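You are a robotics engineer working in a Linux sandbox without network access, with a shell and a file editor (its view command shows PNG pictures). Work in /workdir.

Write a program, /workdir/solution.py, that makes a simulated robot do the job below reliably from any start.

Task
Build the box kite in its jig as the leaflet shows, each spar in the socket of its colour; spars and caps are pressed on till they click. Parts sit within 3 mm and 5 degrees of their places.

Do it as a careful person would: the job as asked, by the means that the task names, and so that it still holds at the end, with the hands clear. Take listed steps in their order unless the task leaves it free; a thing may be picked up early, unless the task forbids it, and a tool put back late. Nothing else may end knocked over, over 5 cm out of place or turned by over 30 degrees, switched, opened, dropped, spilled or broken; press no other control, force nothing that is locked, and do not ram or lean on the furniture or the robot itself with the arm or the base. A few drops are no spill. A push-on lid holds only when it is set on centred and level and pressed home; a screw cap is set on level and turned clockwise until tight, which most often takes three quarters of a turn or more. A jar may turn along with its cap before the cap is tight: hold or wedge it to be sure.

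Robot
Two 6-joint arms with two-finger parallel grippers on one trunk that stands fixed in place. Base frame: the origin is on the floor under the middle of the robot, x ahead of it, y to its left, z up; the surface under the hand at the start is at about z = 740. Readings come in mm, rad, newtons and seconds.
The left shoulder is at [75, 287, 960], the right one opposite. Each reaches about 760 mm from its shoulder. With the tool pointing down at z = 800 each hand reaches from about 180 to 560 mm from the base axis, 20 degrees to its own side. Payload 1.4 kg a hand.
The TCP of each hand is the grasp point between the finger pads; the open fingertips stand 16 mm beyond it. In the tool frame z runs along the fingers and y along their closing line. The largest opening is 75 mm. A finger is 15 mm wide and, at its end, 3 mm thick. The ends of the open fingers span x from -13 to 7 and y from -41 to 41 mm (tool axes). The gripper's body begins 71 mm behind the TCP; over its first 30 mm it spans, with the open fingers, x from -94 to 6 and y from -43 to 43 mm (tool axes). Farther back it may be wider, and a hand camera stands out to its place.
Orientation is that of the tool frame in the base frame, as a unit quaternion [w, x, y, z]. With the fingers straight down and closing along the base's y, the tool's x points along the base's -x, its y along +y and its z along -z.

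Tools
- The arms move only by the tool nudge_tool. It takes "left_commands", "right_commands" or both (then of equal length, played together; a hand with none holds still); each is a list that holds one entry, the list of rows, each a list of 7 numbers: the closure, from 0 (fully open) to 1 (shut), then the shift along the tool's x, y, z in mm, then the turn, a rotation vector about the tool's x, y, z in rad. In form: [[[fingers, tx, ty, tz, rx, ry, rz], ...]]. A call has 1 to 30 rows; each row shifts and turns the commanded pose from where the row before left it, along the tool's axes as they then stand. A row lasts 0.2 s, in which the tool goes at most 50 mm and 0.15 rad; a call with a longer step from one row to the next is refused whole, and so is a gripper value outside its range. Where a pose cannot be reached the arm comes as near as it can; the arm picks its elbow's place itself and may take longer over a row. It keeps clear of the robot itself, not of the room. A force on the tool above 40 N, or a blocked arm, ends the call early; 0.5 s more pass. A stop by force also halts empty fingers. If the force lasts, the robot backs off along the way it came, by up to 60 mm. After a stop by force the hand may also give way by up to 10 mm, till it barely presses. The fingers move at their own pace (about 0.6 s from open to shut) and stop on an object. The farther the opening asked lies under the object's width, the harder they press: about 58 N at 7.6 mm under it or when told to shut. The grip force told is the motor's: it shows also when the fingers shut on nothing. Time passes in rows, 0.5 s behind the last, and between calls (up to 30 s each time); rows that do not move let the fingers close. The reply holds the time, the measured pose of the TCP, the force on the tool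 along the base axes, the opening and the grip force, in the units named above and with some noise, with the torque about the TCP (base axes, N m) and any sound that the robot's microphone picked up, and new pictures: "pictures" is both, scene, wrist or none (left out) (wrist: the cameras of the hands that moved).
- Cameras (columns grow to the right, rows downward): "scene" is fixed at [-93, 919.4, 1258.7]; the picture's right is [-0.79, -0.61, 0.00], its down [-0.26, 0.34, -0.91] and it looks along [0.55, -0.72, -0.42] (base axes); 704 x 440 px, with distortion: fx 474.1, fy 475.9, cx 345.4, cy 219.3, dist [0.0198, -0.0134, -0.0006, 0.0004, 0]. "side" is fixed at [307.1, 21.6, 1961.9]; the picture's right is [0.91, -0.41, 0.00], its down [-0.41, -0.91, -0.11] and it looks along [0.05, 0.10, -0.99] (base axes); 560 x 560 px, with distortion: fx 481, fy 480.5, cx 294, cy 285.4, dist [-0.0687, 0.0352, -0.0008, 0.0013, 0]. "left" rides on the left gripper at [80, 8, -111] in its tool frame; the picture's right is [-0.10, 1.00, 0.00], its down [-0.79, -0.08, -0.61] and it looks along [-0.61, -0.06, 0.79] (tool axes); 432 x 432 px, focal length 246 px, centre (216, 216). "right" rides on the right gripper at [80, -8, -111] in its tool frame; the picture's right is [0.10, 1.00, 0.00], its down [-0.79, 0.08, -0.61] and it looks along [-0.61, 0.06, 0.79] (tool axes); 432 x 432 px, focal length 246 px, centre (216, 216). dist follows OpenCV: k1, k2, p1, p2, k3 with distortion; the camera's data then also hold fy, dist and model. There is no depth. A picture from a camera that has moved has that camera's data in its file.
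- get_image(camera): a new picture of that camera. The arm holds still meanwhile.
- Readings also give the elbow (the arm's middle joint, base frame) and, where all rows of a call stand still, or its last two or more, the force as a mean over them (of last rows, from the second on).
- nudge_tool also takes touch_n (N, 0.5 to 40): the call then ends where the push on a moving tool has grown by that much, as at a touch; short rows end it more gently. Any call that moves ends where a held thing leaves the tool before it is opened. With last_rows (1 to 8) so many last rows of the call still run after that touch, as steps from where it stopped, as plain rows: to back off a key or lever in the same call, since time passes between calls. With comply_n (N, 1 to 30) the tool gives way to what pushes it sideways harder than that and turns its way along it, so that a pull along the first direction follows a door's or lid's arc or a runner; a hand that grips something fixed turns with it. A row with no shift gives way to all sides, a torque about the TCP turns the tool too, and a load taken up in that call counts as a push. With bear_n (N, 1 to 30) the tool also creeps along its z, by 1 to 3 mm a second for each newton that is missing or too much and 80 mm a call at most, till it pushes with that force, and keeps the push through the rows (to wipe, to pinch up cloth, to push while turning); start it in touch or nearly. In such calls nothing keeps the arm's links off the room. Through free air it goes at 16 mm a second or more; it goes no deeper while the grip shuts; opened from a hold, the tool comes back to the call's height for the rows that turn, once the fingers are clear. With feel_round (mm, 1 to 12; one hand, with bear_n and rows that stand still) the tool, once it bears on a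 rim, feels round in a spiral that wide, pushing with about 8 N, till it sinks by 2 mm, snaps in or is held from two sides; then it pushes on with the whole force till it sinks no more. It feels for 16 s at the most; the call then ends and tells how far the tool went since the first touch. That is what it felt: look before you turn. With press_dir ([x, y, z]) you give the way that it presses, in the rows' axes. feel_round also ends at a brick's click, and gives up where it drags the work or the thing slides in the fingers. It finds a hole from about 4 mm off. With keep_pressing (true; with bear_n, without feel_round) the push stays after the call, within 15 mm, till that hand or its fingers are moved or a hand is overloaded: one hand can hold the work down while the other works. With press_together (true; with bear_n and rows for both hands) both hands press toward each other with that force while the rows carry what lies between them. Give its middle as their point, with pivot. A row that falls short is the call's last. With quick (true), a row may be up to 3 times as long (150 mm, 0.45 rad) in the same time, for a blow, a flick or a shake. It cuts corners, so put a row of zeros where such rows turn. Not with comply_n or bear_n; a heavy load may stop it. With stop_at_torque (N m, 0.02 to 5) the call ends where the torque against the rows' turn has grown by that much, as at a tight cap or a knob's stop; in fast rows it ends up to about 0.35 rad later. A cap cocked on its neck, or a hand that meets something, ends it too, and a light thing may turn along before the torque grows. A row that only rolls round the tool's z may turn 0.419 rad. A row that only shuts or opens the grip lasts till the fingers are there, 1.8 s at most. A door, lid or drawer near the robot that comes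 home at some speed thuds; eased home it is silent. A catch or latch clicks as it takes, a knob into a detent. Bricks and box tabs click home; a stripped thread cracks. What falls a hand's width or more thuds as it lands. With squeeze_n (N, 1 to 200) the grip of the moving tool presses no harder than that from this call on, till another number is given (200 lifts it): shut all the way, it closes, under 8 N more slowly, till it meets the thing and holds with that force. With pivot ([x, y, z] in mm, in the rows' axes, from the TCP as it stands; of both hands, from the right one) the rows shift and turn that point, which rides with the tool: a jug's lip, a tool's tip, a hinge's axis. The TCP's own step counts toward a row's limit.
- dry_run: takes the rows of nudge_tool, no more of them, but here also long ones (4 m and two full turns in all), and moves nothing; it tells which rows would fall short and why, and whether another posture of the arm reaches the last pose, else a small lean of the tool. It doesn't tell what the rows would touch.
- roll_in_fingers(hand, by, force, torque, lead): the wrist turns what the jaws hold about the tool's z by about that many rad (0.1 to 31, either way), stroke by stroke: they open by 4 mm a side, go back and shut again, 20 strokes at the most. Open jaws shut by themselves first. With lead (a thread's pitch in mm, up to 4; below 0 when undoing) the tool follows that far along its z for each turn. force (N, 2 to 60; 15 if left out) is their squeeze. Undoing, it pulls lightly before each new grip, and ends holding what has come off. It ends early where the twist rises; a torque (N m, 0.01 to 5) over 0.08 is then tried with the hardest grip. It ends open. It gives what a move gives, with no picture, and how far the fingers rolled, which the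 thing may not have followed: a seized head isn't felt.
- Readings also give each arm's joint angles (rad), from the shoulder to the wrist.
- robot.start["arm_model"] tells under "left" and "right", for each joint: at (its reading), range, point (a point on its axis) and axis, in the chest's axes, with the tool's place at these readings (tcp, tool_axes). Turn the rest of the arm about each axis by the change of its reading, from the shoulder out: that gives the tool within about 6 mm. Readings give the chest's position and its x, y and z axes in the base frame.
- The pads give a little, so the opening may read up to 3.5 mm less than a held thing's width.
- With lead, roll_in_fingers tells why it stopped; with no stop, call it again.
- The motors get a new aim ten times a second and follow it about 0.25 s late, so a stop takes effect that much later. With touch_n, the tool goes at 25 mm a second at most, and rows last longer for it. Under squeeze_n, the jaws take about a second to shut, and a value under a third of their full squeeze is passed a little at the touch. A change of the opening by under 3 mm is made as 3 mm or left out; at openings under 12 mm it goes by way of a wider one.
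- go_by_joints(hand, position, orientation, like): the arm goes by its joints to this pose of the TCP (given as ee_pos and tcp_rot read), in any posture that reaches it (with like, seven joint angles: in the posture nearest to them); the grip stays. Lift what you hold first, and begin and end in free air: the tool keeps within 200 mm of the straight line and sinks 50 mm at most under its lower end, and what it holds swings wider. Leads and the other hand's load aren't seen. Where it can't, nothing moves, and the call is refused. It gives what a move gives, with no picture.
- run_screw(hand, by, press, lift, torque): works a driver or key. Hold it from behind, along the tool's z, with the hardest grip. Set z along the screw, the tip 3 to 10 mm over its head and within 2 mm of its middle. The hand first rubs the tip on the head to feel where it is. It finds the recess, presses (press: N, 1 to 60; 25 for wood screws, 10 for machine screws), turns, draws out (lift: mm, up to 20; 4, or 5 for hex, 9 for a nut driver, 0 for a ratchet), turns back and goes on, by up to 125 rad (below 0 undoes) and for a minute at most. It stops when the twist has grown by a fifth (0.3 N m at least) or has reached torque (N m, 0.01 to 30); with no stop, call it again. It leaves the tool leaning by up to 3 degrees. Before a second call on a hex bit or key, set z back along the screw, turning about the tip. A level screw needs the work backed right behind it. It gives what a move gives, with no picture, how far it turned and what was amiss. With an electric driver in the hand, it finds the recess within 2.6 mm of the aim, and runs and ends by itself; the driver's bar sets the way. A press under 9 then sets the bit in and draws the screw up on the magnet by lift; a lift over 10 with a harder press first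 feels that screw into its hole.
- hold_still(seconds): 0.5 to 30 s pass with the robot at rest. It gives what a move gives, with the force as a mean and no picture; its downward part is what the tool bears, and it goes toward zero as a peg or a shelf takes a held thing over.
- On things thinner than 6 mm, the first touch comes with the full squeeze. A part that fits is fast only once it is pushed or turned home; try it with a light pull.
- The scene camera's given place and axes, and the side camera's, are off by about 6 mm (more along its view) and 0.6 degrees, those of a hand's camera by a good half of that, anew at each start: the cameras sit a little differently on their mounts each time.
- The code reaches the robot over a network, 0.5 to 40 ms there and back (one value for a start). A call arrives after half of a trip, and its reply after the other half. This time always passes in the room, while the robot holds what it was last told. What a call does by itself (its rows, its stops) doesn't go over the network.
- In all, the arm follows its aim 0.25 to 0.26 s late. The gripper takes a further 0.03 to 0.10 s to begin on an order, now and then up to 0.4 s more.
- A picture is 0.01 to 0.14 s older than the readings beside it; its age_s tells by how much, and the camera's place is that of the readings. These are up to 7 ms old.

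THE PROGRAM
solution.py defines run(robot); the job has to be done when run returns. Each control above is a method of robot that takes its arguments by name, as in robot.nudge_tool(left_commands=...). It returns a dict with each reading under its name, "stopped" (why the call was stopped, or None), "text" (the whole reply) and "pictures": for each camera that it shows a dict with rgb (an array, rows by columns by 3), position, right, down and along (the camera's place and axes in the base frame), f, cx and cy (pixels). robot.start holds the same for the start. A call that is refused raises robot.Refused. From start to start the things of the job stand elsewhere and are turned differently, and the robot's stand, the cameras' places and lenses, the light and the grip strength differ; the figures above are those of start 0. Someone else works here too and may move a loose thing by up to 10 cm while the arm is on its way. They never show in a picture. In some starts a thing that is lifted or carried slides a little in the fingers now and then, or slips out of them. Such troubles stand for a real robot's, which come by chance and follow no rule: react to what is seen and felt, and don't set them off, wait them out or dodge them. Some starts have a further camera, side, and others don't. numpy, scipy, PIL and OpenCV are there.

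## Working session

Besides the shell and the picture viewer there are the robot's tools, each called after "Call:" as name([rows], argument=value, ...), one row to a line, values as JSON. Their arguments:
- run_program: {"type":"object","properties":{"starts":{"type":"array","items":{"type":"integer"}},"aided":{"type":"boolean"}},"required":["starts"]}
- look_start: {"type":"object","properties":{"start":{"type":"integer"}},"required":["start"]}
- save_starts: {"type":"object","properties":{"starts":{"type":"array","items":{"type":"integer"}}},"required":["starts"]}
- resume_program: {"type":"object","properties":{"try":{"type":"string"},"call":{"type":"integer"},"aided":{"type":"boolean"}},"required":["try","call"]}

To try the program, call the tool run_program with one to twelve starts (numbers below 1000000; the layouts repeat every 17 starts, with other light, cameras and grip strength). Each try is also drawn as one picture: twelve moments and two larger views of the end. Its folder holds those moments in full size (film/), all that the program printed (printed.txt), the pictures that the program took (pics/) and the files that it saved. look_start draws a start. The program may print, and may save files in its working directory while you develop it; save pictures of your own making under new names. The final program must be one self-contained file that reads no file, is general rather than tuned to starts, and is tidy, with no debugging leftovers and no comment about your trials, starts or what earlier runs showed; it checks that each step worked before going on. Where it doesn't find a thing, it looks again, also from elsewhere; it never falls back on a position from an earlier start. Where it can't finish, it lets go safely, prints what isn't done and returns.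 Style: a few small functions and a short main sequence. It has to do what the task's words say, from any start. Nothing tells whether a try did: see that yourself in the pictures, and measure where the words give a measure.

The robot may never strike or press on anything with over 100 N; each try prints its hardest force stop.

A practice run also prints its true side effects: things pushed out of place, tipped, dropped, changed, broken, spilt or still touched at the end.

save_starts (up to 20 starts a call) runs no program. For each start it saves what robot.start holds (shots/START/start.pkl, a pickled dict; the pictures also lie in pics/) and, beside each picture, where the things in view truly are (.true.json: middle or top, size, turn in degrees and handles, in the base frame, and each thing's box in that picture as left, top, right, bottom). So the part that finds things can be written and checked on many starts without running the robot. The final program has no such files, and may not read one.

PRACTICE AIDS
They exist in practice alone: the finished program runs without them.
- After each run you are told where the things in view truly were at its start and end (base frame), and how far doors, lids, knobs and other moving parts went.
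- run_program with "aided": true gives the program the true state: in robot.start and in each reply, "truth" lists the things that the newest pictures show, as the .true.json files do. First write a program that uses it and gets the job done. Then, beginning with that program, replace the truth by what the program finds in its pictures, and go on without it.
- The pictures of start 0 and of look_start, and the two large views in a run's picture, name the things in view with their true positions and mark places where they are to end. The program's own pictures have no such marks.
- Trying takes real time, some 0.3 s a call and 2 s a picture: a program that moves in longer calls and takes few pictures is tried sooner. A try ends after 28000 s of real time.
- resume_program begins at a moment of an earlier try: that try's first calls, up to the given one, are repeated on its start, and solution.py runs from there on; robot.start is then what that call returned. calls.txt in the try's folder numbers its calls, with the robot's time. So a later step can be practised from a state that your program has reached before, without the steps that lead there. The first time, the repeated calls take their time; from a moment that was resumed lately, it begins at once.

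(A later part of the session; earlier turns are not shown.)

View /workdir/pics/w3.png

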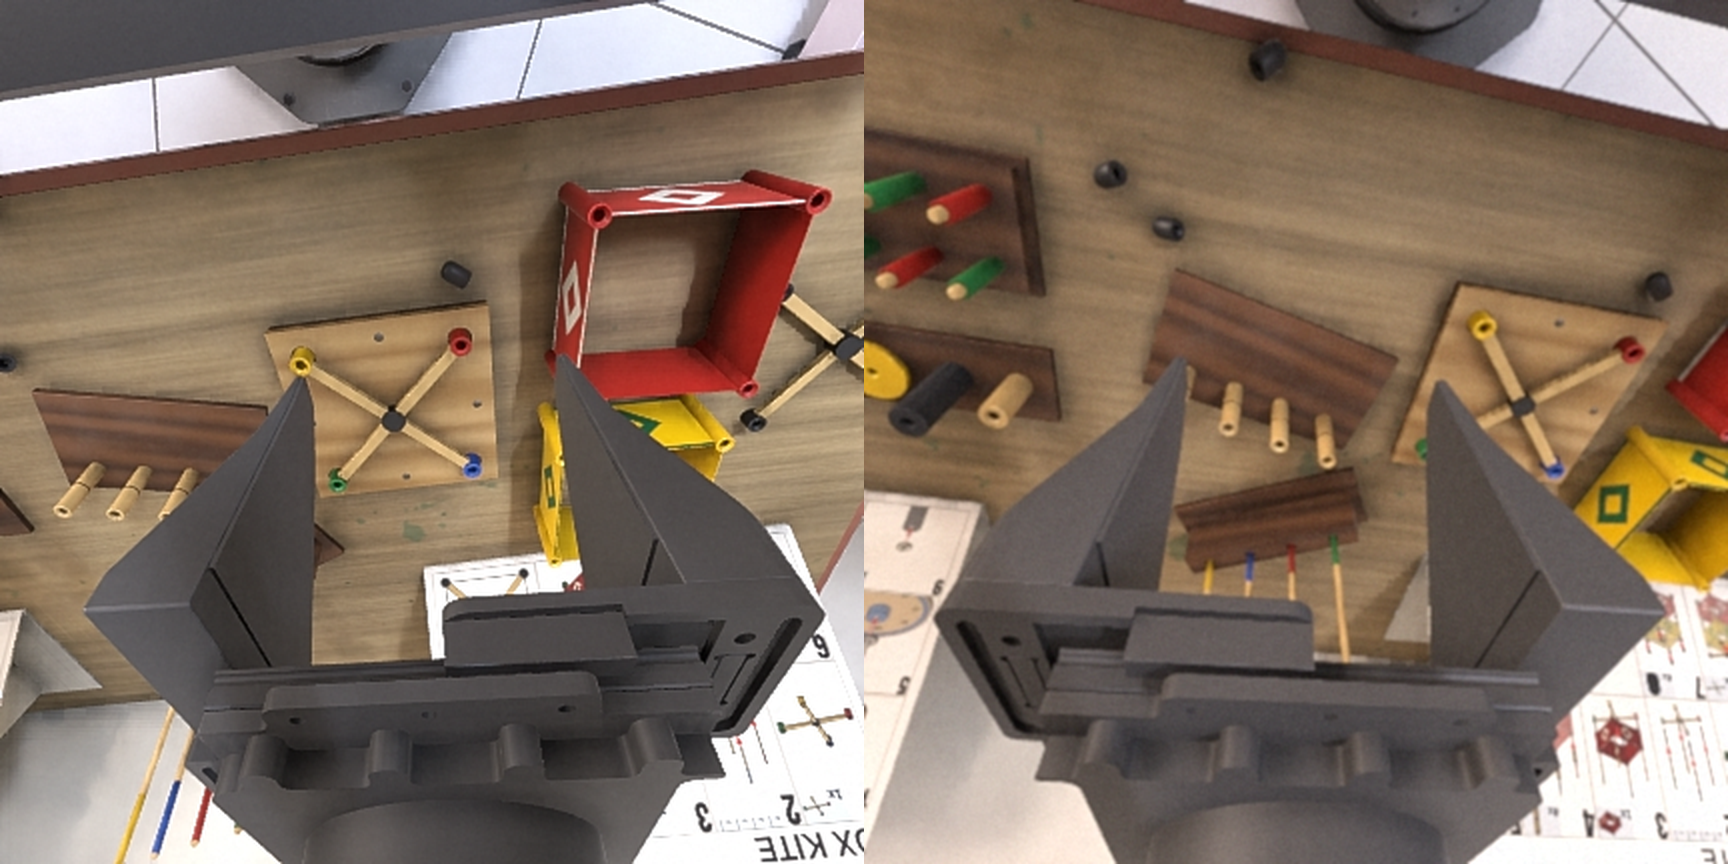

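View /workdir/pics/grip5.png

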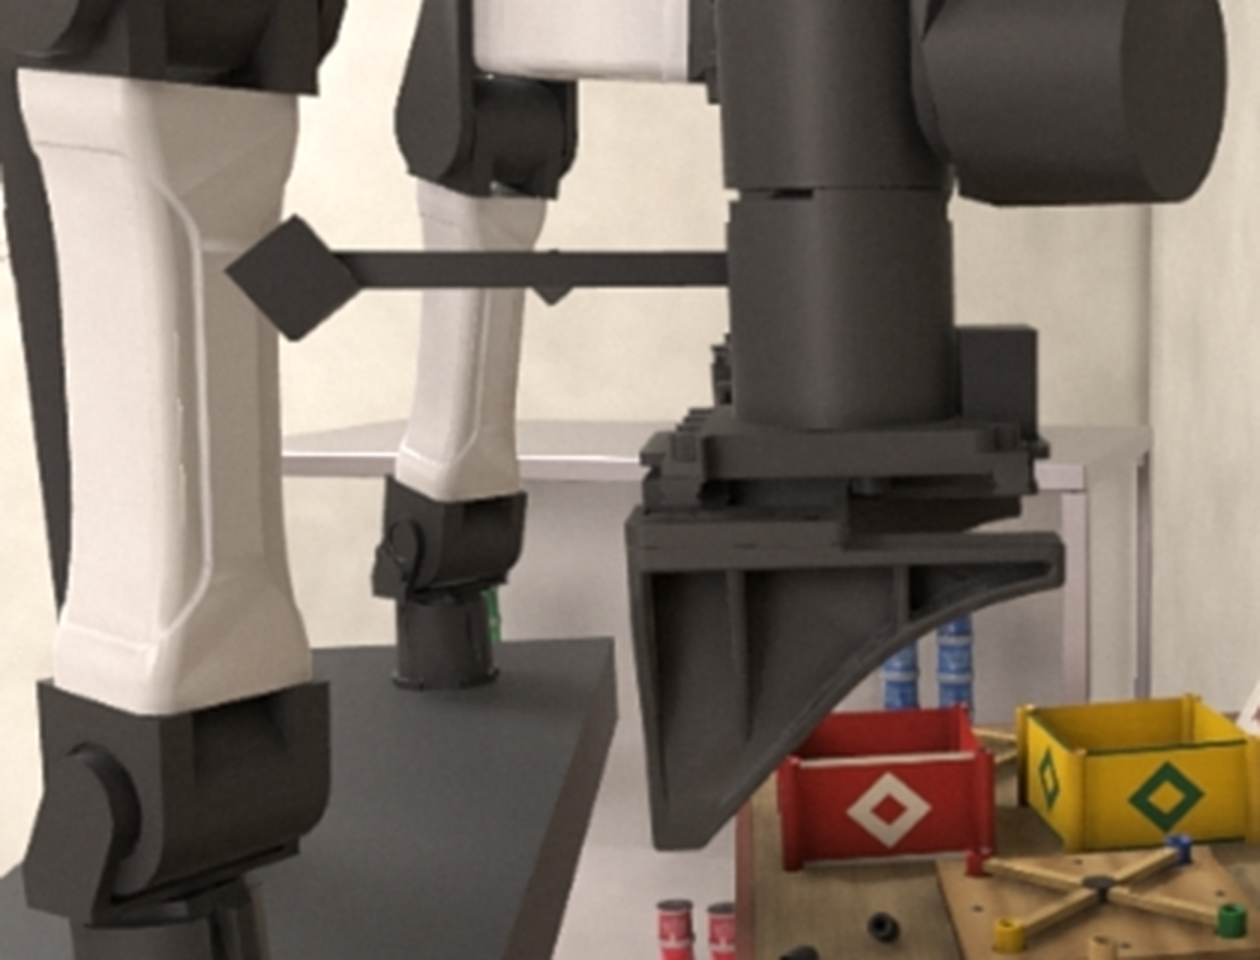

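```bash
mkdir -p /workdir/dev && cd /workdir/dev && cat > kin.py <<'E'
import numpy as np
from scipy.spatial.transform import Rotation

def rot(v):
    return Rotation.from_rotvec(v).as_matrix()
def rotvec(R):
    return Rotation.from_matrix(R).as_rotvec()
def rx(a): c,s=np.cos(a),np.sin(a); return np.array([[1,0,0],[0,c,-s],[0,s,c]])
def ry(a): c,s=np.cos(a),np.sin(a); return np.array([[c,0,s],[0,1,0],[-s,0,c]])
def rz(a): c,s=np.cos(a),np.sin(a); return np.array([[c,-s,0],[s,c,0],[0,0,1]])
def pose(R=np.eye(3),p=(0,0,0)):
    T=np.eye(4); T[:3,:3]=R; T[:3,3]=p; return T
def inv(T):
    return pose(T[:3,:3].T,-T[:3,:3].T@T[:3,3])
def quat_R(q):
    return Rotation.from_quat([q[1],q[2],q[3],q[0]]).as_matrix()
SIDE={'left':1,'right':-1}
UP,FORE,BEND,WR,HAND,OFF=264.0,252.24,0.24017,73.9,166.2,44.0
# canonical joints: heading, shoulder, elbow, pitch, yaw(0 = straight), roll
def canon(side,j):
    s=SIDE[side]
    return np.array([-s*j[0],j[1],j[3],j[4],s*(j[5]-np.pi/2),s*j[6]])
def frames(side,q):
    F=[]
    T=pose(rz(q[0]),(60,300*SIDE[side],960)); F.append(T)
    T=T@pose(ry(q[1]),(20,0,0)); F.append(T)
    T=T@pose(ry(q[2]),(0,0,UP)); F.append(T)
    T=T@pose(ry(q[3]),(-60,0,245)); F.append(T)
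    T=T@pose(rx(-q[4]),(0,0,WR)); F.append(T)
    T=T@pose(rz(-q[5])); F.append(T)
    F.append(T@pose(p=(OFF,0,HAND)))
    return F
def fk(side,q): return frames(side,q)[-1]
def ik(side,T):
    w=(T@np.array([-OFF,0,-HAND,1]))[:3]-(60,300*SIDE[side],960)
    q0=np.arctan2(w[1],w[0])
    a,b,c=Rotation.from_matrix(rz(-q0)@T[:3,:3]).as_euler('YXZ')
    a%=2*np.pi
    r=np.hypot(w[0],w[1])-20-WR*np.sin(a); z=w[2]-WR*np.cos(a)
    cs=(r*r+z*z-UP*UP-FORE*FORE)/(2*UP*FORE)
    if abs(cs)>1: return None
    e=np.arccos(cs)
    q1=np.arctan2(r,z)-np.arctan2(FORE*np.sin(e),UP+FORE*np.cos(e))
    q2=e+BEND
    return np.array([q0,q1,q2,a-q1-q2,-b,-c])
LO=np.array([-2.5,-1.53589,0.03491,-1.53589,-1.53589,-2.05949]); HI=np.array([2.5,2.05949,3.05433,1.53589,1.53589,2.05949])
def tool(p,heading,lean,roll=0):
    """lean: angle of the fingers from straight down, toward heading."""
    return pose(rz(heading)@ry(np.pi-lean)@rz(roll),p)
def read_pose(r,side): return pose(quat_R(r[side+'_tcp_rot']),r[side+'_ee_pos'])
E
cat > t1.py <<'E'
from kin import *
import pickle
np.set_printoptions(precision=4,suppress=True,linewidth=200)
for s in range(0,17,3):
    d=pickle.load(open(f'../shots/{s}/start.pkl','rb'))
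    for side in SIDE:
        m=d['arm_model'][side]
        q=canon(side,m['at']); T=fk(side,q)
        Tr=read_pose(d,side)
        p=d['pictures'][side]
        C=pose(np.array([p['right'],p['down'],p['along']]).T,p['position'])
        M=inv(T)@C
        print(s,side,T[:3,3]-np.array(m['tcp'])-[0,0,960],rotvec(T[:3,:3].T@np.array(m['tool_axes']).T),ik(side,Tr)-q, M[:3,3], rotvec(M[:3,:3]))
E
python3 t1.py
```

```text
0 left [-0.0317 -0.031   0.12  ] [ 0.     -0.0001 -0.    ] [ 0.0004 -0.0005  0.0018 -0.0017  0.0004 -0.0005] [  80.2794    8.41   -111.6217] [-0.4966 -0.5487  1.6019]
0 right [ 0.0402 -0.0055  0.241 ] [ 0.      0.0001 -0.0001] [ 0.0009 -0.0012  0.0026 -0.0023 -0.0002 -0.0003] [  80.7815   -6.4624 -110.405 ] [-0.5332 -0.4849  1.4157]
3 left [0.0278 0.0567 0.2345] [ 0.0001 -0.     -0.    ] [ 0.0001  0.0001  0.0005 -0.0004 -0.0004 -0.0011] [  80.2108    8.3794 -111.6062] [-0.4974 -0.5482  1.6021]
3 right [-0.0015 -0.0191  0.167 ] [-0.0001 -0.0001  0.0001] [ 0.0007  0.001  -0.0005  0.0001 -0.0011 -0.0011] [  80.5979   -6.6329 -110.6012] [-0.5347 -0.4843  1.4161]
6 left [0.0543 0.0159 0.1842] [0.0001 0.     0.0001] [-0.001   0.0005  0.0002 -0.0002  0.0008  0.0017] [  80.3374    8.6812 -111.6992] [-0.4953 -0.5477  1.601 ]
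6 right [ 0.0231 -0.0316  0.1516] [-0.     -0.0001 -0.0001] [ 0.0008 -0.0017  0.0023 -0.0019 -0.0007 -0.0004] [  80.7331   -6.6037 -110.4082] [-0.5323 -0.4832  1.4148]
9 left [ 0.0228 -0.0376  0.1769] [ 0. -0.  0.] [-0.0005 -0.0014  0.0033 -0.0023  0.0002 -0.0002] [  80.072     8.5101 -111.7026] [-0.4958 -0.5481  1.6021]
9 right [-0.0309 -0.0324  0.2243] [ 0.0001 -0.     -0.0001] [ 0.0002  0.0001  0.0012 -0.0008  0.0001 -0.0011] [  80.5503   -6.5716 -110.5018] [-0.5328 -0.4846  1.4156]
12 left [-0.0148  0.03    0.1363] [-0. -0. -0.] [ 0.      0.002  -0.0014  0.0012  0.0003 -0.0013] [  80.3853    8.3937 -111.5657] [-0.4962 -0.5465  1.6008]
12 right [0.0289 0.0241 0.2803] [-0.0001  0.     -0.0001] [ 0.0004 -0.0009  0.0024 -0.0028 -0.001   0.0002] [  80.8893   -6.6734 -110.5627] [-0.5334 -0.4832  1.4146]
15 left [-0.0083 -0.0149  0.2195] [-0.      0.0001 -0.    ] [-0.0006  0.0006 -0.0004  0.0001  0.0015  0.0004] [  80.2397    8.3648 -111.6296] [-0.4966 -0.5481  1.6025]
15 right [ 0.0138 -0.0101  0.2451] [ 0.      0.0002 -0.0001] [-0.0005 -0.0001  0.0011 -0.0011  0.0001 -0.0003] [  80.844    -6.5825 -110.567 ] [-0.5337 -0.4844  1.4161]
```

```bash
cd /workdir/dev && cat > mot0.py <<'E'
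import pickle, time
LOG=[]
class Arm:
    def __init__(s,robot,side):
        s.robot,s.side=robot,side
        s.cmd=fk(side,canon(side,robot.start['arm_model'][side]['at']))
        s.grip=0.0
        s.r=robot.start
    def rows(s,poses):
        out=[];c=s.cmd
        for T in poses:
            D=inv(c)@T; out.append([float(s.grip),*map(float,D[:3,3]),*map(float,rotvec(D[:3,:3]))]); c=T
        return out
    def send(s,poses,**kw):
        t0=time.time()
        r=s.robot.nudge_tool(**{s.side+'_commands':[s.rows(poses)]},**kw)
        s.cmd=poses[-1]; s.r=r
        LOG.append(dict(side=s.side,cmd=s.cmd.copy(),grip=s.grip,kw=kw,r=r,dt=time.time()-t0,n=len(poses)))
        if r['stopped']: print('STOP',len(LOG),r['stopped'])
        return r
    def go(s,T,speed=1.0,**kw):
        q0,q1=ik(s.side,s.cmd),ik(s.side,T)
        if q1 is None or (q1<LO).any() or (q1>HI).any():
            print('unreachable',T[:3,3],q1); return None
        for n in range(1,200):
            P=[fk(s.side,q0+(q1-q0)*(i+1)/n) for i in range(n)]
            R=np.array(s.rows(P))
            if np.linalg.norm(R[:,1:4],axis=1).max()<40*speed and np.linalg.norm(R[:,4:],axis=1).max()<0.12*speed: break
        P+=[P[-1]]*2
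        while len(P)>30:
            s.send(P[:25]); P=P[25:]
        return s.send(P,**kw)
    def line(s,T,step=10,hold=2,**kw):
        D=inv(s.cmd)@T; w=rotvec(D[:3,:3])
        n=int(max(1,np.ceil(np.linalg.norm(D[:3,3])/step),np.ceil(np.linalg.norm(w)/0.1)))
        P=[s.cmd@pose(rot(w*(i+1)/n),D[:3,3]*(i+1)/n) for i in range(n)]
        P+=[P[-1]]*hold
        while len(P)>30:
            s.send(P[:25]); P=P[25:]
        return s.send(P,**kw)
def view(side,target,dist,lean,dh=0,roll=0,ang=0.3):
    """tool pose whose camera sees target at dist, ang rad from tool z"""
    h=np.arctan2(target[1]-300*SIDE[side],target[0]-60)+dh
    T=tool((0,0,0),h,lean,roll)
    pt=np.array([80,8*SIDE[side],-111])+dist*np.array([-np.sin(ang),0,np.cos(ang)])
    T[:3,3]=np.array(target)-T[:3,:3]@pt
    return T
def dump(robot):
    pickle.dump(dict(start=robot.start,log=LOG),open('log.pkl','wb'))
E
cat > e1.py <<'E'
def run(robot):
    import os; print(os.getcwd(), os.cpu_count())
    A={s:Arm(robot,s) for s in SIDE}
    J=np.array([432,100,760.])
    park={s:tool((300,430*SIDE[s],1030),0.5*SIDE[s],0.2) for s in SIDE}
    try:
        for side in SIDE:
            a=A[side]
            for dist,lean,dh,roll in [(380,-.1,0,0),(300,-.1,0,0),(230,-.1,0,0),(230,-.1,0,.6),(230,-.1,0,1.3),(230,-.1,0,0),(230,-.1,0,-.6),(230,-.1,0,-1.3),(230,-.1,0,0),(230,.3,0,0),(230,.3,.7,0),(230,.3,-.7,0),(230,.3,0,0),(330,.3,0,0),(330,.7,0,0),(250,.7,0,0),(250,.7,.5,0),(250,.7,-.5,0),(250,.7,0,0),(280,1.0,0,0),(280,1.0,.4,0),(280,1.0,-.4,0),(190,.3,0,0),(380,0.1,0,0)]:
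                T=view(side,J,dist,lean,dh,roll)
                if T[2,3]<835: T[2,3]=835
                r=a.go(T,pictures='wrist')
            print(r['text'])
            T0=tool((380,250*SIDE[side],950),0,0.9)
            a.go(T0)
            for ax in range(3):
                for d in [1]*8+[-1]*12+[1]*4:
                    T=a.cmd.copy(); T[ax,3]+=d*1.5; a.line(T,hold=0)
            a.go(park[side])
    finally:
        dump(robot)
E
python3 - <<'E'
import pickle,numpy as np,cv2
d=pickle.load(open('/workdir/shots/0/start.pkl','rb'));p=d['pictures']['side']
u=cv2.undistortPoints(np.array([[[325.,288.]]]),np.array([[p['f'],0,p['cx']],[0,p['fy'],p['cy']],[0,0,1]]),p['dist'])[0,0]
v=p['right']*u[0]+p['down']*u[1]+p['along'];print(p['position']+v*(760-p['position'][2])/v[2])
E
cat kin.py mot0.py e1.py > ../solution.py
```

```text
[432.21358143 109.94178346 760.        ]
```

Call:
run_program(starts=[0], aided=true)

```text
start 0: the program crashed; ended at 128 s after 105 calls; force stops 0; side effects: none; picture: runs/003_start0/film.png
truly, at the start (base frame, mm): spacer tube middle [444.0, -102.0, 778.0], turned -95.0 degrees; spacer tube middle [441.0, -145.0, 778.0], turned -95.0 degrees; spacer tube middle [437.0, -189.0, 778.0], turned -95.0 degrees; spacer tube middle [434.0, -233.0, 778.0], turned -95.0 degrees; red sail cell middle [329.0, 305.0, 777.0], turned -99.0 degrees; yellow sail cell middle [519.0, 346.0, 777.0], turned -92.0 degrees; head cross middle [321.0, 513.0, 748.0], turned 114.0 degrees; red long spar middle [572.0, -100.0, 876.0], turned -66.0 degrees; end cap middle [261.0, 37.0, 748.0], turned 165.0 degrees; yellow long spar middle [608.0, -181.0, 876.0], turned -66.0 degrees; end cap middle [298.0, 88.0, 748.0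], turned 56.0 degrees; green long spar middle [554.0, -60.0, 876.0], turned -66.0 degrees; end cap middle [366.0, -19.0, 749.0], turned 63.0 degrees; blue long spar middle [590.0, -140.0, 876.0], turned -66.0 degrees; end cap middle [258.0, 141.0, 749.0], turned 45.0 degrees; red rung middle [326.0, -448.0, 782.0], turned -90.0 degrees
truly, at the end (base frame, mm): spacer tube middle [444.0, -102.0, 778.0], turned -95.0 degrees; spacer tube middle [441.0, -145.0, 778.0], turned -95.0 degrees; spacer tube middle [437.0, -189.0, 778.0], turned -95.0 degrees; spacer tube middle [434.0, -233.0, 778.0], turned -95.0 degrees; red sail cell middle [329.0, 305.0, 777.0], turned -99.0 degrees; yellow sail cell middle [519.0, 346.0, 777.0], turned -92.0 degrees; head cross middle [321.0, 513.0, 748.0], turned 114.0 degrees; red long spar middle [568.0, -102.0, 876.0], turned -66.0 degrees; end cap middle [261.0, 37.0, 748.0], turned 165.0 degrees; yellow long spar middle [604.0, -182.0, 876.0], turned -66.0 degrees; end cap middle [298.0, 88.0, 748.0], turned 56.0 degrees; green long spar middle [551.0, -56.0, 876.0], turned -67.0 degrees; end cap middle [366.0, -19.0, 749.0], turned 63.0 degrees; blue long spar middle [586.0, -142.0, 876.0], turned -66.0 degrees; end cap middle [258.0, 141.0, 749.0], turned 45.0 degrees; foot cross middle [420.0, 115.0, 759.0], turned -90.0 degrees
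8  88.73080333 935.58783767] None
unreachable [448.3153027   82.14542219 866.98317723] [-5.09122878e-01  1.17998646e+00  4.68018665e-01  1.59357509e+00
 -1.57959344e-03  1.57439096e-02]
unreachable [448.3153027   82.14542219 866.98317723] [-5.09122878e-01  1.17998646e+00  4.68018665e-01  1.59357509e+00
 -1.57959344e-03  1.57439096e-02]
unreachable [454.31083506  88.22083162 866.7419931 ] [-0.44330375  1.1187364   0.58618909  1.53654304  0.00498923  0.55025318]
unreachable [448.3153027   82.14542219 866.98317723] [-5.09122878e-01  1.17998646e+00  4.68018665e-01  1.59357509e+00
 -1.57959344e-03  1.57439096e-02]
t: 42.7
left_ee_pos: [391.8, 135.6, 996.1]
left_tcp_rot: [0.026, 0.406, 0.913, -0.025]
left_wrist_force: [-0.1, -1.6, -1.1]
left_mean force: [-0.78, -0.44, -2.23]
left_wrist_torque: [-0.01, 0.0, 0.02]
left_finger_gap: 74.9
left_finger_force: 0.1
left_joint angles: [0.48, 0.517, 0.0, 1.098, 1.471, 1.524, -0.354]
left_elbow: [193.1, 230.0, 1189.0]
right_ee_pos: [267.9, -455.8, 1007.5]
right_tcp_rot: [-0.001, 0.004, 1.0, -0.01]
right_wrist_force: [0.0, 0.4, -0.2]
right_mean force: [0.31, 0.18, -0.24]
right_wrist_torque: [0.0, 0.0, 0.03]
right_finger_gap: 74.9
right_finger_force: 0.0
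right_joint angles: [-0.546, 0.087, 0.0, 1.625, 1.419, 1.588, -0.539]
right_elbow: [97.0, -322.3, 1223.0]
left joints allow a turn about the tool's z of: [1.745, -2.443]
chest position: [-0.0, -0.0, 959.9]
chest axes: [[1.0, 0.0, 0.0], [0.0, 1.0, 0.0], [0.0, 0.0, 1.0]]
unreachable [ 421.39140825  100.34012427 1013.9931639 ] None
unreachable [432.21511432 111.9785179  935.58783767] None
unreachable [441.68585713 122.16211232 866.98317723] None
unreachable [449.32029715 118.34473972 866.7419931 ] None
unreachable [453.71749436 109.47288089 867.09337153] None
unreachable [441.68585713 122.16211232 866.98317723] None
unreachable [433.25015512 121.0142737  867.6439161 ] None
unreachable [426.29391639 114.0284208  868.63249643] None
unreachable [441.68585713 122.16211232 866.98317723] None
unreachable [410.54360309 105.43640362 867.42645767] None
unreachable [ 387.12175848   63.4910385  1007.54438871] None
Traceback (most recent call last):
  File "solution.py", line 112, in run
    print(r['text'])
          ~^^^^^^^^
TypeError: 'NoneType' object is not subscriptable
```

```bash
cd /workdir; ls runs/003_start0 runs/003_start0/pics | head -40; head -5 runs/003_start0/printed.txt | cut -c1-200; head -5 runs/003_start0/calls.txt | cut -c1-200; ls; cat > dev/a1.py <<'E'
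from kin import *
import pickle,sys
np.set_printoptions(precision=1,suppress=True,linewidth=220)
L=pickle.load(open(sys.argv[1],'rb'))['log']
for i,l in enumerate(L):
    s=l['side'];r=l['r']
    qc=ik(s,l['cmd']);q=canon(s,r[s+'_joint angles'])
    print(i,s[0],'t',r['t'],'dt %.1f'%l['dt'],l['n'],np.array(r[s+'_ee_pos'])-l['cmd'][:3,3],'dq',(q-qc)*1000,'F',r[s+'_wrist_force'])
print([ (k,v) for k,v in L[3]['r'].items() if k not in('pictures','text','truth')]); print([t for t in L[3]['r']['truth'] if 'foot' in t['name'] or 'jig' in t['name']])
E
cd dev; python3 a1.py ../runs/003_start0/log.pkl
```

```text
runs/003_start0:
calls.txt
film
film.png
log.pkl
pics
printed.txt
solution.py

runs/003_start0/pics:
000_left.json
000_left.png
000_right.json
000_right.png
000_scene.json
000_scene.png
000_side.json
000_side.png
001_left.json
001_left.png
002_left.json
002_left.png
004_left.json
004_left.png
006_left.json
006_left.png
007_left.json
007_left.png
009_left.json
009_left.png
010_left.json
010_left.png
012_left.json
012_left.png
013_left.json
013_left.png
014_left.json
014_left.png
015_left.json
015_left.png
/workdir/runs/003_start0 2
unreachable [ 422.06785501   96.25695321 1013.9931639 ] None
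unreachable [436.06649378  88.73080333 935.58783767] None
unreachable [448.3153027   82.14542219 866.98317723] [-5.09122878e-01  1.17998646e+00  4.68018665e-01  1.59357509e+00
 -1.57959344e-03  1.57439096e-02]
1 3.0 s nudge_tool
2 5.1 s nudge_tool
3 10.5 s nudge_tool
4 13.8 s nudge_tool
5 15.9 s nudge_tool
dev
pics
runs
shots
solution.py
start0
0 l t 3.0 dt 1.4 12 [-3.5 -1.4  4.1] dq [ -7.  -18.4  19.2  -2.2   1.   11.7] F [-2.2, 0.5, -0.3]
1 l t 5.1 dt 1.0 8 [-0.1  2.8 -6.8] dq [  4.5  23.2 -10.9   8.8   1.4  12.4] F [4.5, -3.2, 1.0]
2 l t 10.5 dt 2.3 24 [-0.8 -2.4  3.8] dq [-5.  -8.3 -2.1  1.4 -1.7 -6.2] F [-2.4, -0.5, 0.3]
3 l t 13.8 dt 1.5 14 [ 0.3  1.4 -4.7] dq [ 3.6 13.2 -5.3  3.5  1.2  8.6] F [4.1, -0.9, 0.0]
4 l t 15.9 dt 1.0 8 [1.  1.2 2.2] dq [  4.2 -12.9   9.9 -10.7  -5.6 -10.2] F [-2.5, 1.8, -0.4]
5 l t 19.3 dt 1.5 14 [-0.2 -0.9 -4.8] dq [-5.3 18.  -9.1  2.1  6.5  9. ] F [3.4, -1.7, -0.3]
6 l t 21.4 dt 1.0 8 [ 0.5  1.4 -4.7] dq [ 5.6 15.2 -6.3  3.5 -5.8 -9.4] F [3.5, -0.5, 0.0]
7 l t 22.9 dt 0.9 5 [ 4.9 -1.1 -1.9] dq [  7.   13.   -6.8 -11.8  -8.8  -8.6] F [3.6, -0.5, 0.0]
8 l t 24.7 dt 0.9 6 [ 1.7 -1.4  0.5] dq [  5.5  10.   -8.5  -1.4 -11.   -7. ] F [4.6, 0.0, 2.2]
9 l t 26.2 dt 0.8 5 [-5.2  0.9 -4.2] dq [-4.2 -1.6 14.3  0.4 -1.8  7.4] F [-4.1, 1.8, 0.8]
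10 l t 28.1 dt 0.9 7 [0.5 1.1 0.1] dq [  7.6  -6.4   8.8 -12.6 -11.9 -14.7] F [-1.7, 3.6, 0.8]
11 l t 31.1 dt 1.4 12 [ 0.3 -1.  -3. ] dq [-7.6 12.9 -7.7  2.8 10.6  5.5] F [0.9, -0.3, -0.4]
12 l t 33.0 dt 0.9 7 [ 1.1  1.1 -2.9] dq [  7.8  12.4  -4.7   0.4 -11.8 -13.6] F [2.6, -1.0, -0.1]
13 l t 34.5 dt 0.8 5 [ 1.   0.1 -0.9] dq [ 1.5  5.4 -8.7  9.2 -2.7 -6. ] F [3.4, -1.1, -1.4]
14 l t 35.3 dt 0.6 6 [13.5 48.3 -0.5] dq [ 391.1 -161.8  221.  -274.3 -585.3 -522. ] F [-1.6, 1.4, -1.2]
15 l t 38.1 dt 1.3 11 [39.4 24.6 -4.4] dq [ 163.6  304.9 -457.5  647.8 -274.4 -632. ] F [-1.5, -3.1, 0.3]
16 l t 40.6 dt 1.2 10 [-0.7  2.4 -1.6] dq [  16.5    5.4   -5.4   22.3 -120.5 -350.3] F [-3.2, 1.7, -0.4]
17 l t 42.7 dt 1.0 8 [ 14.1  15.5 -11.4] dq [  33.7   50.2  -26.1   20.2  -48.8 -374.3] F [-0.1, -1.6, -1.1]
18 l t 45.3 dt 0.9 10 [60.3  8.6 -5.7] dq [ 196.3  279.8 -206.5  -36.6 -414.5 -357.2] F [3.4, -0.8, 0.5]
19 l t 46.0 dt 0.3 1 [58.9  8.5 -5.7] dq [ 194.8  273.1 -202.5  -33.7 -413.3 -356.2] F [2.4, -0.2, 1.1]
20 l t 46.7 dt 0.5 1 [57.4  8.3 -5.6] dq [ 193.3  266.5 -198.4  -30.9 -413.2 -353.2] F [0.9, -0.3, 0.2]
21 l t 47.4 dt 0.3 1 [55.9  8.1 -5.6] dq [ 191.9  259.8 -194.4  -28.2 -412.  -352.3] F [-1.0, 0.5, 0.6]
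22 l t 48.1 dt 0.3 1 [54.6  8.  -5.6] dq [ 189.4  254.2 -190.3  -25.5 -410.9 -349.4] F [-1.5, 0.2, 0.8]
23 l t 48.8 dt 0.3 1 [53.3  7.7 -7.6] dq [ 188.   253.6 -186.1  -23.9 -409.8 -348.5] F [-2.5, 0.4, -0.8]
24 l t 49.5 dt 0.3 1 [53.1  7.6 -7.9] dq [ 186.6  254.  -187.   -23.3 -408.7 -345.6] F [-3.1, -0.3, 0.1]
25 l t 50.3 dt 0.3 1 [52.9  6.7 -8.4] dq [ 183.2  252.5 -185.8  -20.8 -407.6 -344.7] F [-2.3, 0.9, -0.2]
26 l t 51.0 dt 0.3 1 [53.   6.4 -8.3] dq [ 179.8  252.9 -187.6  -22.3 -406.6 -342.8] F [-2.9, 0.9, -0.2]
27 l t 51.7 dt 0.5 1 [54.5  6.6 -8.3] dq [ 183.2  257.5 -191.8  -24.8 -407.6 -343.7] F [-0.8, 0.9, -0.2]
28 l t 52.4 dt 0.3 1 [56.2  7.  -8. ] dq [ 186.6  264.  -196.   -27.3 -408.7 -345.6] F [-0.5, 0.4, -0.4]
29 l t 53.1 dt 0.3 1 [57.6  7.  -8. ] dq [ 186.   270.6 -200.1  -29.9 -409.8 -346.5] F [2.0, -0.5, -0.2]
30 l t 53.9 dt 0.3 1 [59.1  7.7 -8.1] dq [ 189.4  277.2 -204.3  -32.5 -410.9 -347.4] F [3.1, -0.6, -0.7]
31 l t 54.6 dt 0.3 1 [60.2  8.1 -6.3] dq [ 191.9  276.8 -204.4  -36.2 -412.  -348.3] F [2.3, 0.2, -0.1]
32 l t 55.3 dt 0.3 1 [61.2  8.3 -4.9] dq [ 193.3  276.5 -206.4  -38.9 -413.2 -349.2] F [3.8, -0.6, 0.2]
33 l t 56.0 dt 0.3 1 [61.7  8.2 -4.3] dq [ 194.8  278.1 -207.5  -41.7 -414.3 -350.2] F [4.0, -1.3, 1.1]
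34 l t 56.7 dt 0.5 1 [61.5  8.2 -5. ] dq [ 196.3  280.8 -204.5  -44.6 -417.5 -351.2] F [3.6, -0.6, -0.4]
35 l t 57.4 dt 0.3 1 [62.   8.9 -4.1] dq [ 201.8  281.5 -204.4  -47.5 -418.6 -352.1] F [5.5, 0.3, 1.2]
36 l t 58.2 dt 0.3 1 [62.2  9.5 -4.1] dq [ 205.4  282.3 -203.4  -50.4 -421.8 -353.1] F [0.4, -1.6, -0.1]
37 l t 58.9 dt 0.3 1 [62.8  9.5 -3.4] dq [ 206.9  284.  -204.3  -53.5 -423.1 -354.1] F [2.5, -0.9, 0.6]
38 l t 59.6 dt 0.3 1 [62.9 10.1 -3. ] dq [ 209.5  283.8 -202.2  -56.5 -426.3 -355.1] F [5.5, -0.4, 0.1]
39 l t 60.3 dt 0.3 1 [61.5 10.1 -3.1] dq [ 207.9  277.  -198.3  -53.5 -425.1 -354.1] F [1.4, -0.8, -0.2]
40 l t 61.0 dt 0.3 1 [60.  10.1 -3.1] dq [ 206.4  270.3 -194.4  -49.4 -423.8 -353.1] F [0.4, -1.4, 0.5]
41 l t 61.7 dt 0.5 1 [58.5  9.8 -3. ] dq [ 204.8  263.5 -192.4  -46.5 -422.6 -352.1] F [-0.2, 0.2, 0.3]
42 l t 62.5 dt 0.3 1 [57.1  9.1 -3.7] dq [ 200.3  258.8 -188.5  -43.6 -421.5 -351.2] F [-3.0, 0.4, -1.4]
43 l t 63.2 dt 0.3 1 [57.2  8.4 -4.7] dq [ 196.7  263.4 -189.6  -43.3 -417.4 -346.9] F [-2.7, -0.7, -1.5]
44 l t 63.9 dt 0.3 1 [57.1  8.1 -4.3] dq [ 196.1  265.  -190.7  -43.1 -414.3 -342.7] F [-3.0, -1.1, -0.4]
45 l t 64.6 dt 0.3 1 [57.5  7.4 -5.3] dq [ 192.5  268.6 -191.8  -42.8 -413.1 -338.5] F [-2.6, -1.1, -0.7]
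46 l t 65.3 dt 0.3 1 [57.9  7.4 -5.6] dq [ 190.9  274.1 -194.9  -42.6 -411.  -338.3] F [-3.3, -0.1, -0.1]
47 l t 66.0 dt 0.4 1 [58.4  7.3 -6.1] dq [ 190.3  278.5 -197.9  -42.4 -409.8 -337.1] F [-3.1, -1.6, -0.7]
48 l t 66.7 dt 0.3 1 [58.9  7.3 -6.5] dq [ 188.6  283.9 -199.8  -42.2 -407.6 -334.8] F [-3.4, -1.4, -2.0]
49 l t 67.5 dt 0.5 1 [59.8  7.6 -5.5] dq [ 186.9  285.2 -204.8  -42.  -405.4 -334.6] F [-3.4, -0.8, -1.6]
50 l t 68.2 dt 0.3 1 [60.1  7.1 -5.4] dq [ 183.2  286.5 -205.7  -41.8 -404.2 -333.3] F [-2.9, -1.3, -1.1]
51 l t 68.9 dt 0.3 1 [60.6  8.3 -5.6] dq [ 188.9  288.2 -206.8  -42.  -409.4 -337.6] F [-2.9, -0.7, -0.8]
52 l t 69.6 dt 0.3 1 [60.6  8.2 -5.6] dq [ 191.6  286.9 -205.8  -42.2 -414.6 -339.8] F [-0.9, -0.4, -0.3]
53 l t 70.3 dt 0.3 1 [60.6  9.6 -5.7] dq [ 198.3  285.5 -204.9  -42.4 -419.8 -344.1] F [-2.2, 0.0, -0.5]
54 l t 71.0 dt 0.3 1 [60.3 10.4 -5.7] dq [ 201.9  284.1 -203.9  -42.6 -423.  -348.3] F [-0.3, 1.8, -0.1]
55 l t 71.8 dt 0.3 1 [60.1  9.5 -5.7] dq [ 201.5  282.6 -202.8  -42.8 -425.1 -352.5] F [-0.8, 1.4, -0.9]
56 l t 72.5 dt 0.5 1 [60.1  9.9 -5.8] dq [ 204.1  279.  -201.7  -43.1 -426.3 -355.7] F [1.5, 1.1, -1.4]
57 l t 73.2 dt 0.3 1 [59.6  9.7 -5.9] dq [ 203.7  277.4 -200.6  -43.3 -428.4 -355.9] F [1.7, 0.4, -0.9]
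58 l t 73.9 dt 0.3 1 [59.5 10.2 -5.8] dq [ 207.3  275.8 -199.5  -43.6 -431.5 -358.2] F [1.8, 2.0, 0.7]
59 l t 74.6 dt 0.3 1 [59.7 10.2 -5.8] dq [ 208.8  274.1 -196.3  -43.8 -431.5 -359.4] F [3.1, 0.9, 0.4]
60 l t 75.3 dt 0.3 1 [59.4 10.  -6. ] dq [ 209.4  272.4 -195.1  -44.1 -432.6 -359.6] F [2.9, 0.3, 0.9]
61 l t 76.0 dt 0.3 1 [59.3 10.2 -6. ] dq [ 210.9  270.7 -193.8  -44.4 -432.6 -360.8] F [3.3, 0.9, 0.1]
62 l t 76.8 dt 0.3 1 [58.7 10.4 -5.1] dq [ 212.4  263.9 -192.5  -44.7 -434.7 -360.9] F [3.2, 1.2, 1.5]
63 l t 77.5 dt 0.3 1 [58.7  9.2 -4.9] dq [ 207.9  265.7 -193.8  -44.4 -429.6 -356.8] F [1.7, 0.2, 0.0]
64 l t 78.2 dt 0.5 1 [59.1  8.9 -4.9] dq [ 204.4  267.4 -195.1  -44.1 -424.6 -352.6] F [2.0, -0.4, 1.2]
65 l t 78.9 dt 0.3 1 [59.1  7.9 -4.9] dq [ 197.8  269.1 -196.3  -43.8 -420.5 -348.4] F [2.0, 0.1, 1.3]
66 l t 79.6 dt 0.3 1 [59.2  7.7 -4.6] dq [ 195.3  270.8 -197.5  -43.6 -415.5 -344.2] F [0.3, 0.0, 0.1]
67 l t 80.3 dt 0.3 1 [59.   7.7 -6.1] dq [ 195.3  272.8 -192.5  -50.5 -415.5 -344.2] F [0.3, -0.9, -1.5]
68 l t 81.1 dt 0.3 1 [58.4  8.1 -8.2] dq [ 196.3  274.8 -187.5  -51.5 -417.5 -344.2] F [-3.0, 0.4, -3.4]
69 l t 81.8 dt 0.3 1 [ 57.3   8.1 -10.4] dq [ 198.3  276.7 -184.4  -51.4 -417.5 -344.2] F [-0.2, -1.0, -2.4]
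70 l t 82.5 dt 0.3 1 [ 57.6   8.1 -10.4] dq [ 198.3  278.5 -184.4  -53.3 -417.5 -344.2] F [-0.2, -0.8, -1.9]
71 l t 83.2 dt 0.5 1 [ 57.7   8.2 -11.1] dq [ 198.3  278.3 -182.3  -55.2 -417.5 -344.2] F [1.9, 0.7, -1.7]
72 l t 83.9 dt 0.3 1 [ 58.    8.7 -11. ] dq [ 200.3  279.  -181.2  -55.  -419.5 -344.2] F [1.6, -1.1, -0.9]
73 l t 84.6 dt 0.3 1 [ 57.7   8.5 -12. ] dq [ 200.3  280.7 -181.1  -54.9 -419.5 -346.2] F [0.4, -1.7, -3.3]
74 l t 85.3 dt 0.3 1 [ 58.2   8.6 -12.1] dq [ 200.3  282.3 -180.9  -56.6 -419.5 -344.2] F [0.1, -0.8, -2.6]
75 l t 86.1 dt 0.3 1 [ 58.3   8.7 -10.3] dq [ 200.3  280.7 -186.1  -50.9 -419.5 -344.2] F [1.7, -1.0, -1.0]
76 l t 86.8 dt 0.3 1 [58.3  8.4 -8.9] dq [ 198.3  279.  -191.2  -44.  -419.5 -344.2] F [1.8, -0.8, -1.8]
77 l t 87.5 dt 0.3 1 [58.3  8.7 -7.4] dq [ 200.3  277.3 -196.3  -37.2 -419.5 -344.2] F [1.8, -0.6, 0.6]
78 l t 88.2 dt 0.3 1 [58.8  8.5 -5.7] dq [ 200.3  275.5 -201.4  -32.3 -419.5 -344.2] F [2.6, -1.3, 0.1]
79 l t 88.9 dt 0.5 1 [59.1  8.4 -4.6] dq [ 198.3  273.7 -203.4  -32.4 -419.5 -344.2] F [1.7, -0.5, 1.2]
80 l t 89.6 dt 0.3 1 [59.3  8.4 -3.4] dq [ 198.3  271.8 -204.5  -32.5 -419.5 -344.2] F [3.1, 0.1, 1.2]
81 l t 90.3 dt 0.3 1 [59.   8.5 -3.1] dq [ 200.3  269.8 -204.5  -30.5 -419.5 -344.2] F [1.1, -0.8, 1.0]
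82 l t 91.1 dt 0.3 1 [58.8  8.6 -2.3] dq [ 200.3  267.8 -206.5  -29.6 -419.5 -344.2] F [2.2, -0.9, 1.5]
83 l t 91.8 dt 0.3 1 [58.5  8.5 -2.5] dq [ 200.3  265.8 -204.4  -29.5 -419.5 -344.2] F [1.2, -1.1, 2.0]
84 l t 92.5 dt 0.3 1 [58.9  8.4 -1.5] dq [ 198.3  264.6 -205.4  -29.5 -419.5 -344.2] F [0.2, -0.2, 0.5]
85 l t 93.2 dt 0.3 1 [59.2  8.3 -0.6] dq [ 198.3  262.5 -205.3  -30.4 -419.5 -344.2] F [-0.8, -0.8, 1.8]
86 l t 93.9 dt 0.3 1 [59.2  8.5  0.5] dq [ 200.3  260.2 -208.2  -29.2 -419.5 -344.2] F [0.3, -1.8, 2.9]
87 l t 94.8 dt 0.5 1 [59.2  8.5 -0.9] dq [ 200.3  262.5 -203.3  -34.4 -419.5 -344.2] F [-0.8, -1.3, 0.0]
88 l t 95.5 dt 0.3 1 [59.1  8.6 -2.5] dq [ 200.3  264.6 -198.4  -41.5 -419.5 -344.2] F [2.4, -1.2, 0.9]
89 l t 96.3 dt 0.3 1 [59.1  8.5 -4. ] dq [ 200.3  266.8 -193.4  -48.5 -419.5 -344.2] F [-0.3, 0.3, 0.3]
90 l t 97.0 dt 0.3 1 [58.3  8.7 -6. ] dq [ 200.3  267.8 -188.5  -50.6 -419.5 -344.2] F [-2.4, -1.1, -1.6]
91 l t 99.5 dt 1.0 10 [126.8  22.6  -2.1] dq [-110.6  552.7 -709.8  175.6  -42.5 -240.4] F [-4.3, -2.8, -3.3]
92 r t 104.7 dt 3.1 23 [-2.3 -0.5  4.3] dq [  0.9 -14.6   9.6   3.4   4.4   4.7] F [-1.6, -2.7, 1.0]
93 r t 106.8 dt 1.3 8 [-0.2  1.2  4.9] dq [  3.9  -8.7  -3.1   2.1  -9.9 -11. ] F [-5.3, -4.0, -1.6]
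94 r t 108.9 dt 1.1 8 [-0.3 -2.2 -8.8] dq [ -4.1  23.4 -10.4  10.4  11.4   9.7] F [5.5, 4.6, 0.2]
95 r t 110.5 dt 0.8 5 [ 4.2  2.6 -5. ] dq [ -5.   18.  -10.7 -10.9   8.9   7.5] F [3.7, 3.8, 1.2]
96 r t 112.2 dt 0.9 6 [ 0.1  0.2 -3.5] dq [-5.  12.9 -4.2  3.6 10.5  4.7] F [2.9, 2.8, 0.6]
97 r t 113.7 dt 0.8 5 [-4.6 -3.2  0.4] dq [  1.1 -17.4  19.9   4.8   5.8  -1.5] F [-3.0, -2.6, 1.5]
98 r t 115.6 dt 1.1 7 [-1.   0.   2.1] dq [  3.6 -14.6  14.9 -13.1 -10.3 -14.1] F [-3.8, -1.6, 0.1]
99 r t 118.4 dt 1.3 11 [ 0.3 -1.4  2.3] dq [ -4.7 -13.3  14.3 -10.7   6.3   8.3] F [-2.5, -3.8, 0.5]
100 r t 120.3 dt 1.0 7 [-1.3  0.4 -6. ] dq [  6.1  19.6 -12.1  13.8  -9.2  -8.5] F [1.7, 3.3, -1.0]
101 r t 121.8 dt 1.0 5 [-0.8  0.2 -4.3] dq [-0.6 11.3 -8.5 12.5  1.5 -9.4] F [3.1, 1.9, -0.8]
102 r t 123.5 dt 0.9 6 [-1.6  0.2  1.7] dq [  3.  -10.6  12.2  -8.1  -8.7  -7.9] F [-1.4, 0.0, 0.2]
103 r t 125.7 dt 1.1 10 [ 5.5 -4.9 -0.1] dq [-29.3 -10.8  14.3 -13.2  45.7  38.1] F [1.2, -6.3, 1.0]
104 r t 128.2 dt 1.2 10 [ 5.9  5.  10.3] dq [  -2.4   62.6 -162.3   72.1    1.2   12.1] F [-0.7, -0.6, 2.2]
[('stopped', None), ('t', 13.8), ('left_ee_pos', [410.3, 104.1, 862.7]), ('left_tcp_rot', [0.139, 0.236, 0.961, -0.035]), ('left_wrist_force', [4.1, -0.9, 0.0]), ('left_mean force', [5.18, -2.57, -0.42]), ('left_wrist_torque', [-0.01, 0.08, 0.01]), ('left_finger_gap', 74.9), ('left_finger_force', 0.0), ('left_joint angles', [0.51, 0.469, 0.0, 1.703, 0.681, 1.578, 0.028]), ('left_elbow', [182.1, 232.2, 1195.0]), ('right_ee_pos', [267.9, -455.8, 1007.5]), ('right_tcp_rot', [-0.001, 0.003, 1.0, -0.01]), ('right_wrist_force', [-0.1, 0.3, -0.7]), ('right_mean force', [0.27, -0.12, -0.09]), ('right_wrist_torque', [0.02, 0.03, -0.02]), ('right_finger_gap', 74.9), ('right_finger_force', 0.1), ('right_joint angles',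 [-0.546, 0.087, 0.0, 1.625, 1.419, 1.588, -0.539]), ('right_elbow', [97.0, -322.3, 1223.0]), ("left joints allow a turn about the tool's z of", [2.094, -2.094]), ('chest position', [-0.0, -0.0, 959.9]), ('chest axes', [[1.0, 0.0, 0.0], [0.0, 1.0, 0.0], [0.0, 0.0, 1.0]])]
[{'name': 'foot cross', 'centre': [420.0, 115.0, 759.0], 'size': [147.0, 147.0, 22.0], 'yaw': -90.0, 'tilt': 0, 'foot_top_z': [748.0, 770.0]}]
```

```bash
cd /workdir/dev && python3 - <<'E'
import pickle
from kin import *
np.set_printoptions(precision=2,suppress=True,linewidth=220)
L=pickle.load(open('../runs/003_start0/log.pkl','rb'))['log']
for i,l in enumerate(L):
    x=[t for t in l['r']['text'].split('\n') if not t.startswith(('left_','right_','t:','chest','left joints','right joints'))]
    if x: print(i,x,[k for k in l['r'] if not k.startswith(('left','right'))], ik(l['side'],l['cmd']), l['cmd'][:3,3])
for i in (13,14,102,103): print(ik(L[i]['side'],L[i]['cmd']), L[i]['cmd'][:3,3],canon(L[i]['side'],L[i]['r'][L[i]['side']+'_joint angles']))
from PIL import Image
ims=[l['r']['pictures'][l['side']]['rgb'] for l in L if l['r'].get('pictures')]
print(len(ims))
W=Image.new('RGB',(432*5,432*3))
for i,k in enumerate([0,2,3,4,5,7,8,9,10,11,12,17,18,22,25]): W.paste(Image.fromarray(ims[k]),(432*(i%5),432*(i//5)))
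W.save('../pics/e1.png')
E
```

```text
14 ["left hand out of reach, approached as far as the arm can: row 1 (row 1: the arm would meet the robot's body; short by 6.0 mm and 0.052 rad)"] ['stopped', 'text', 't', 'chest position', 'chest axes', 'truth', 'pictures'] [-0.98 -0.    2.74 -0.37  0.71  0.59] [298.67 104.44 842.24]
103 ["right hand out of reach, approached as far as the arm can: row 8 (row 8: the arm would meet the robot's body; short by 4.0 mm and 0.035 rad)"] ['stopped', 'text', 't', 'chest position', 'chest axes', 'truth', 'pictures'] [ 1.14  0.36  2.3  -0.39 -0.58 -0.44] [307.22  52.8  842.24]
[-0.54 -0.18  2.98 -0.66  0.04  0.02] [310.92 156.01 842.24] [-0.54 -0.18  2.97 -0.65  0.04  0.02]
[-0.98 -0.    2.74 -0.37  0.71  0.59] [298.67 104.44 842.24] [-0.59 -0.16  2.96 -0.65  0.13  0.07]
[ 0.54  0.34  2.35 -0.42  0.56  0.41] [378.93 -22.4  842.24] [ 0.55  0.33  2.36 -0.43  0.55  0.4 ]
[ 1.14  0.36  2.3  -0.39 -0.58 -0.44] [307.22  52.8  842.24] [ 1.11  0.35  2.31 -0.4  -0.54 -0.4 ]
31
```

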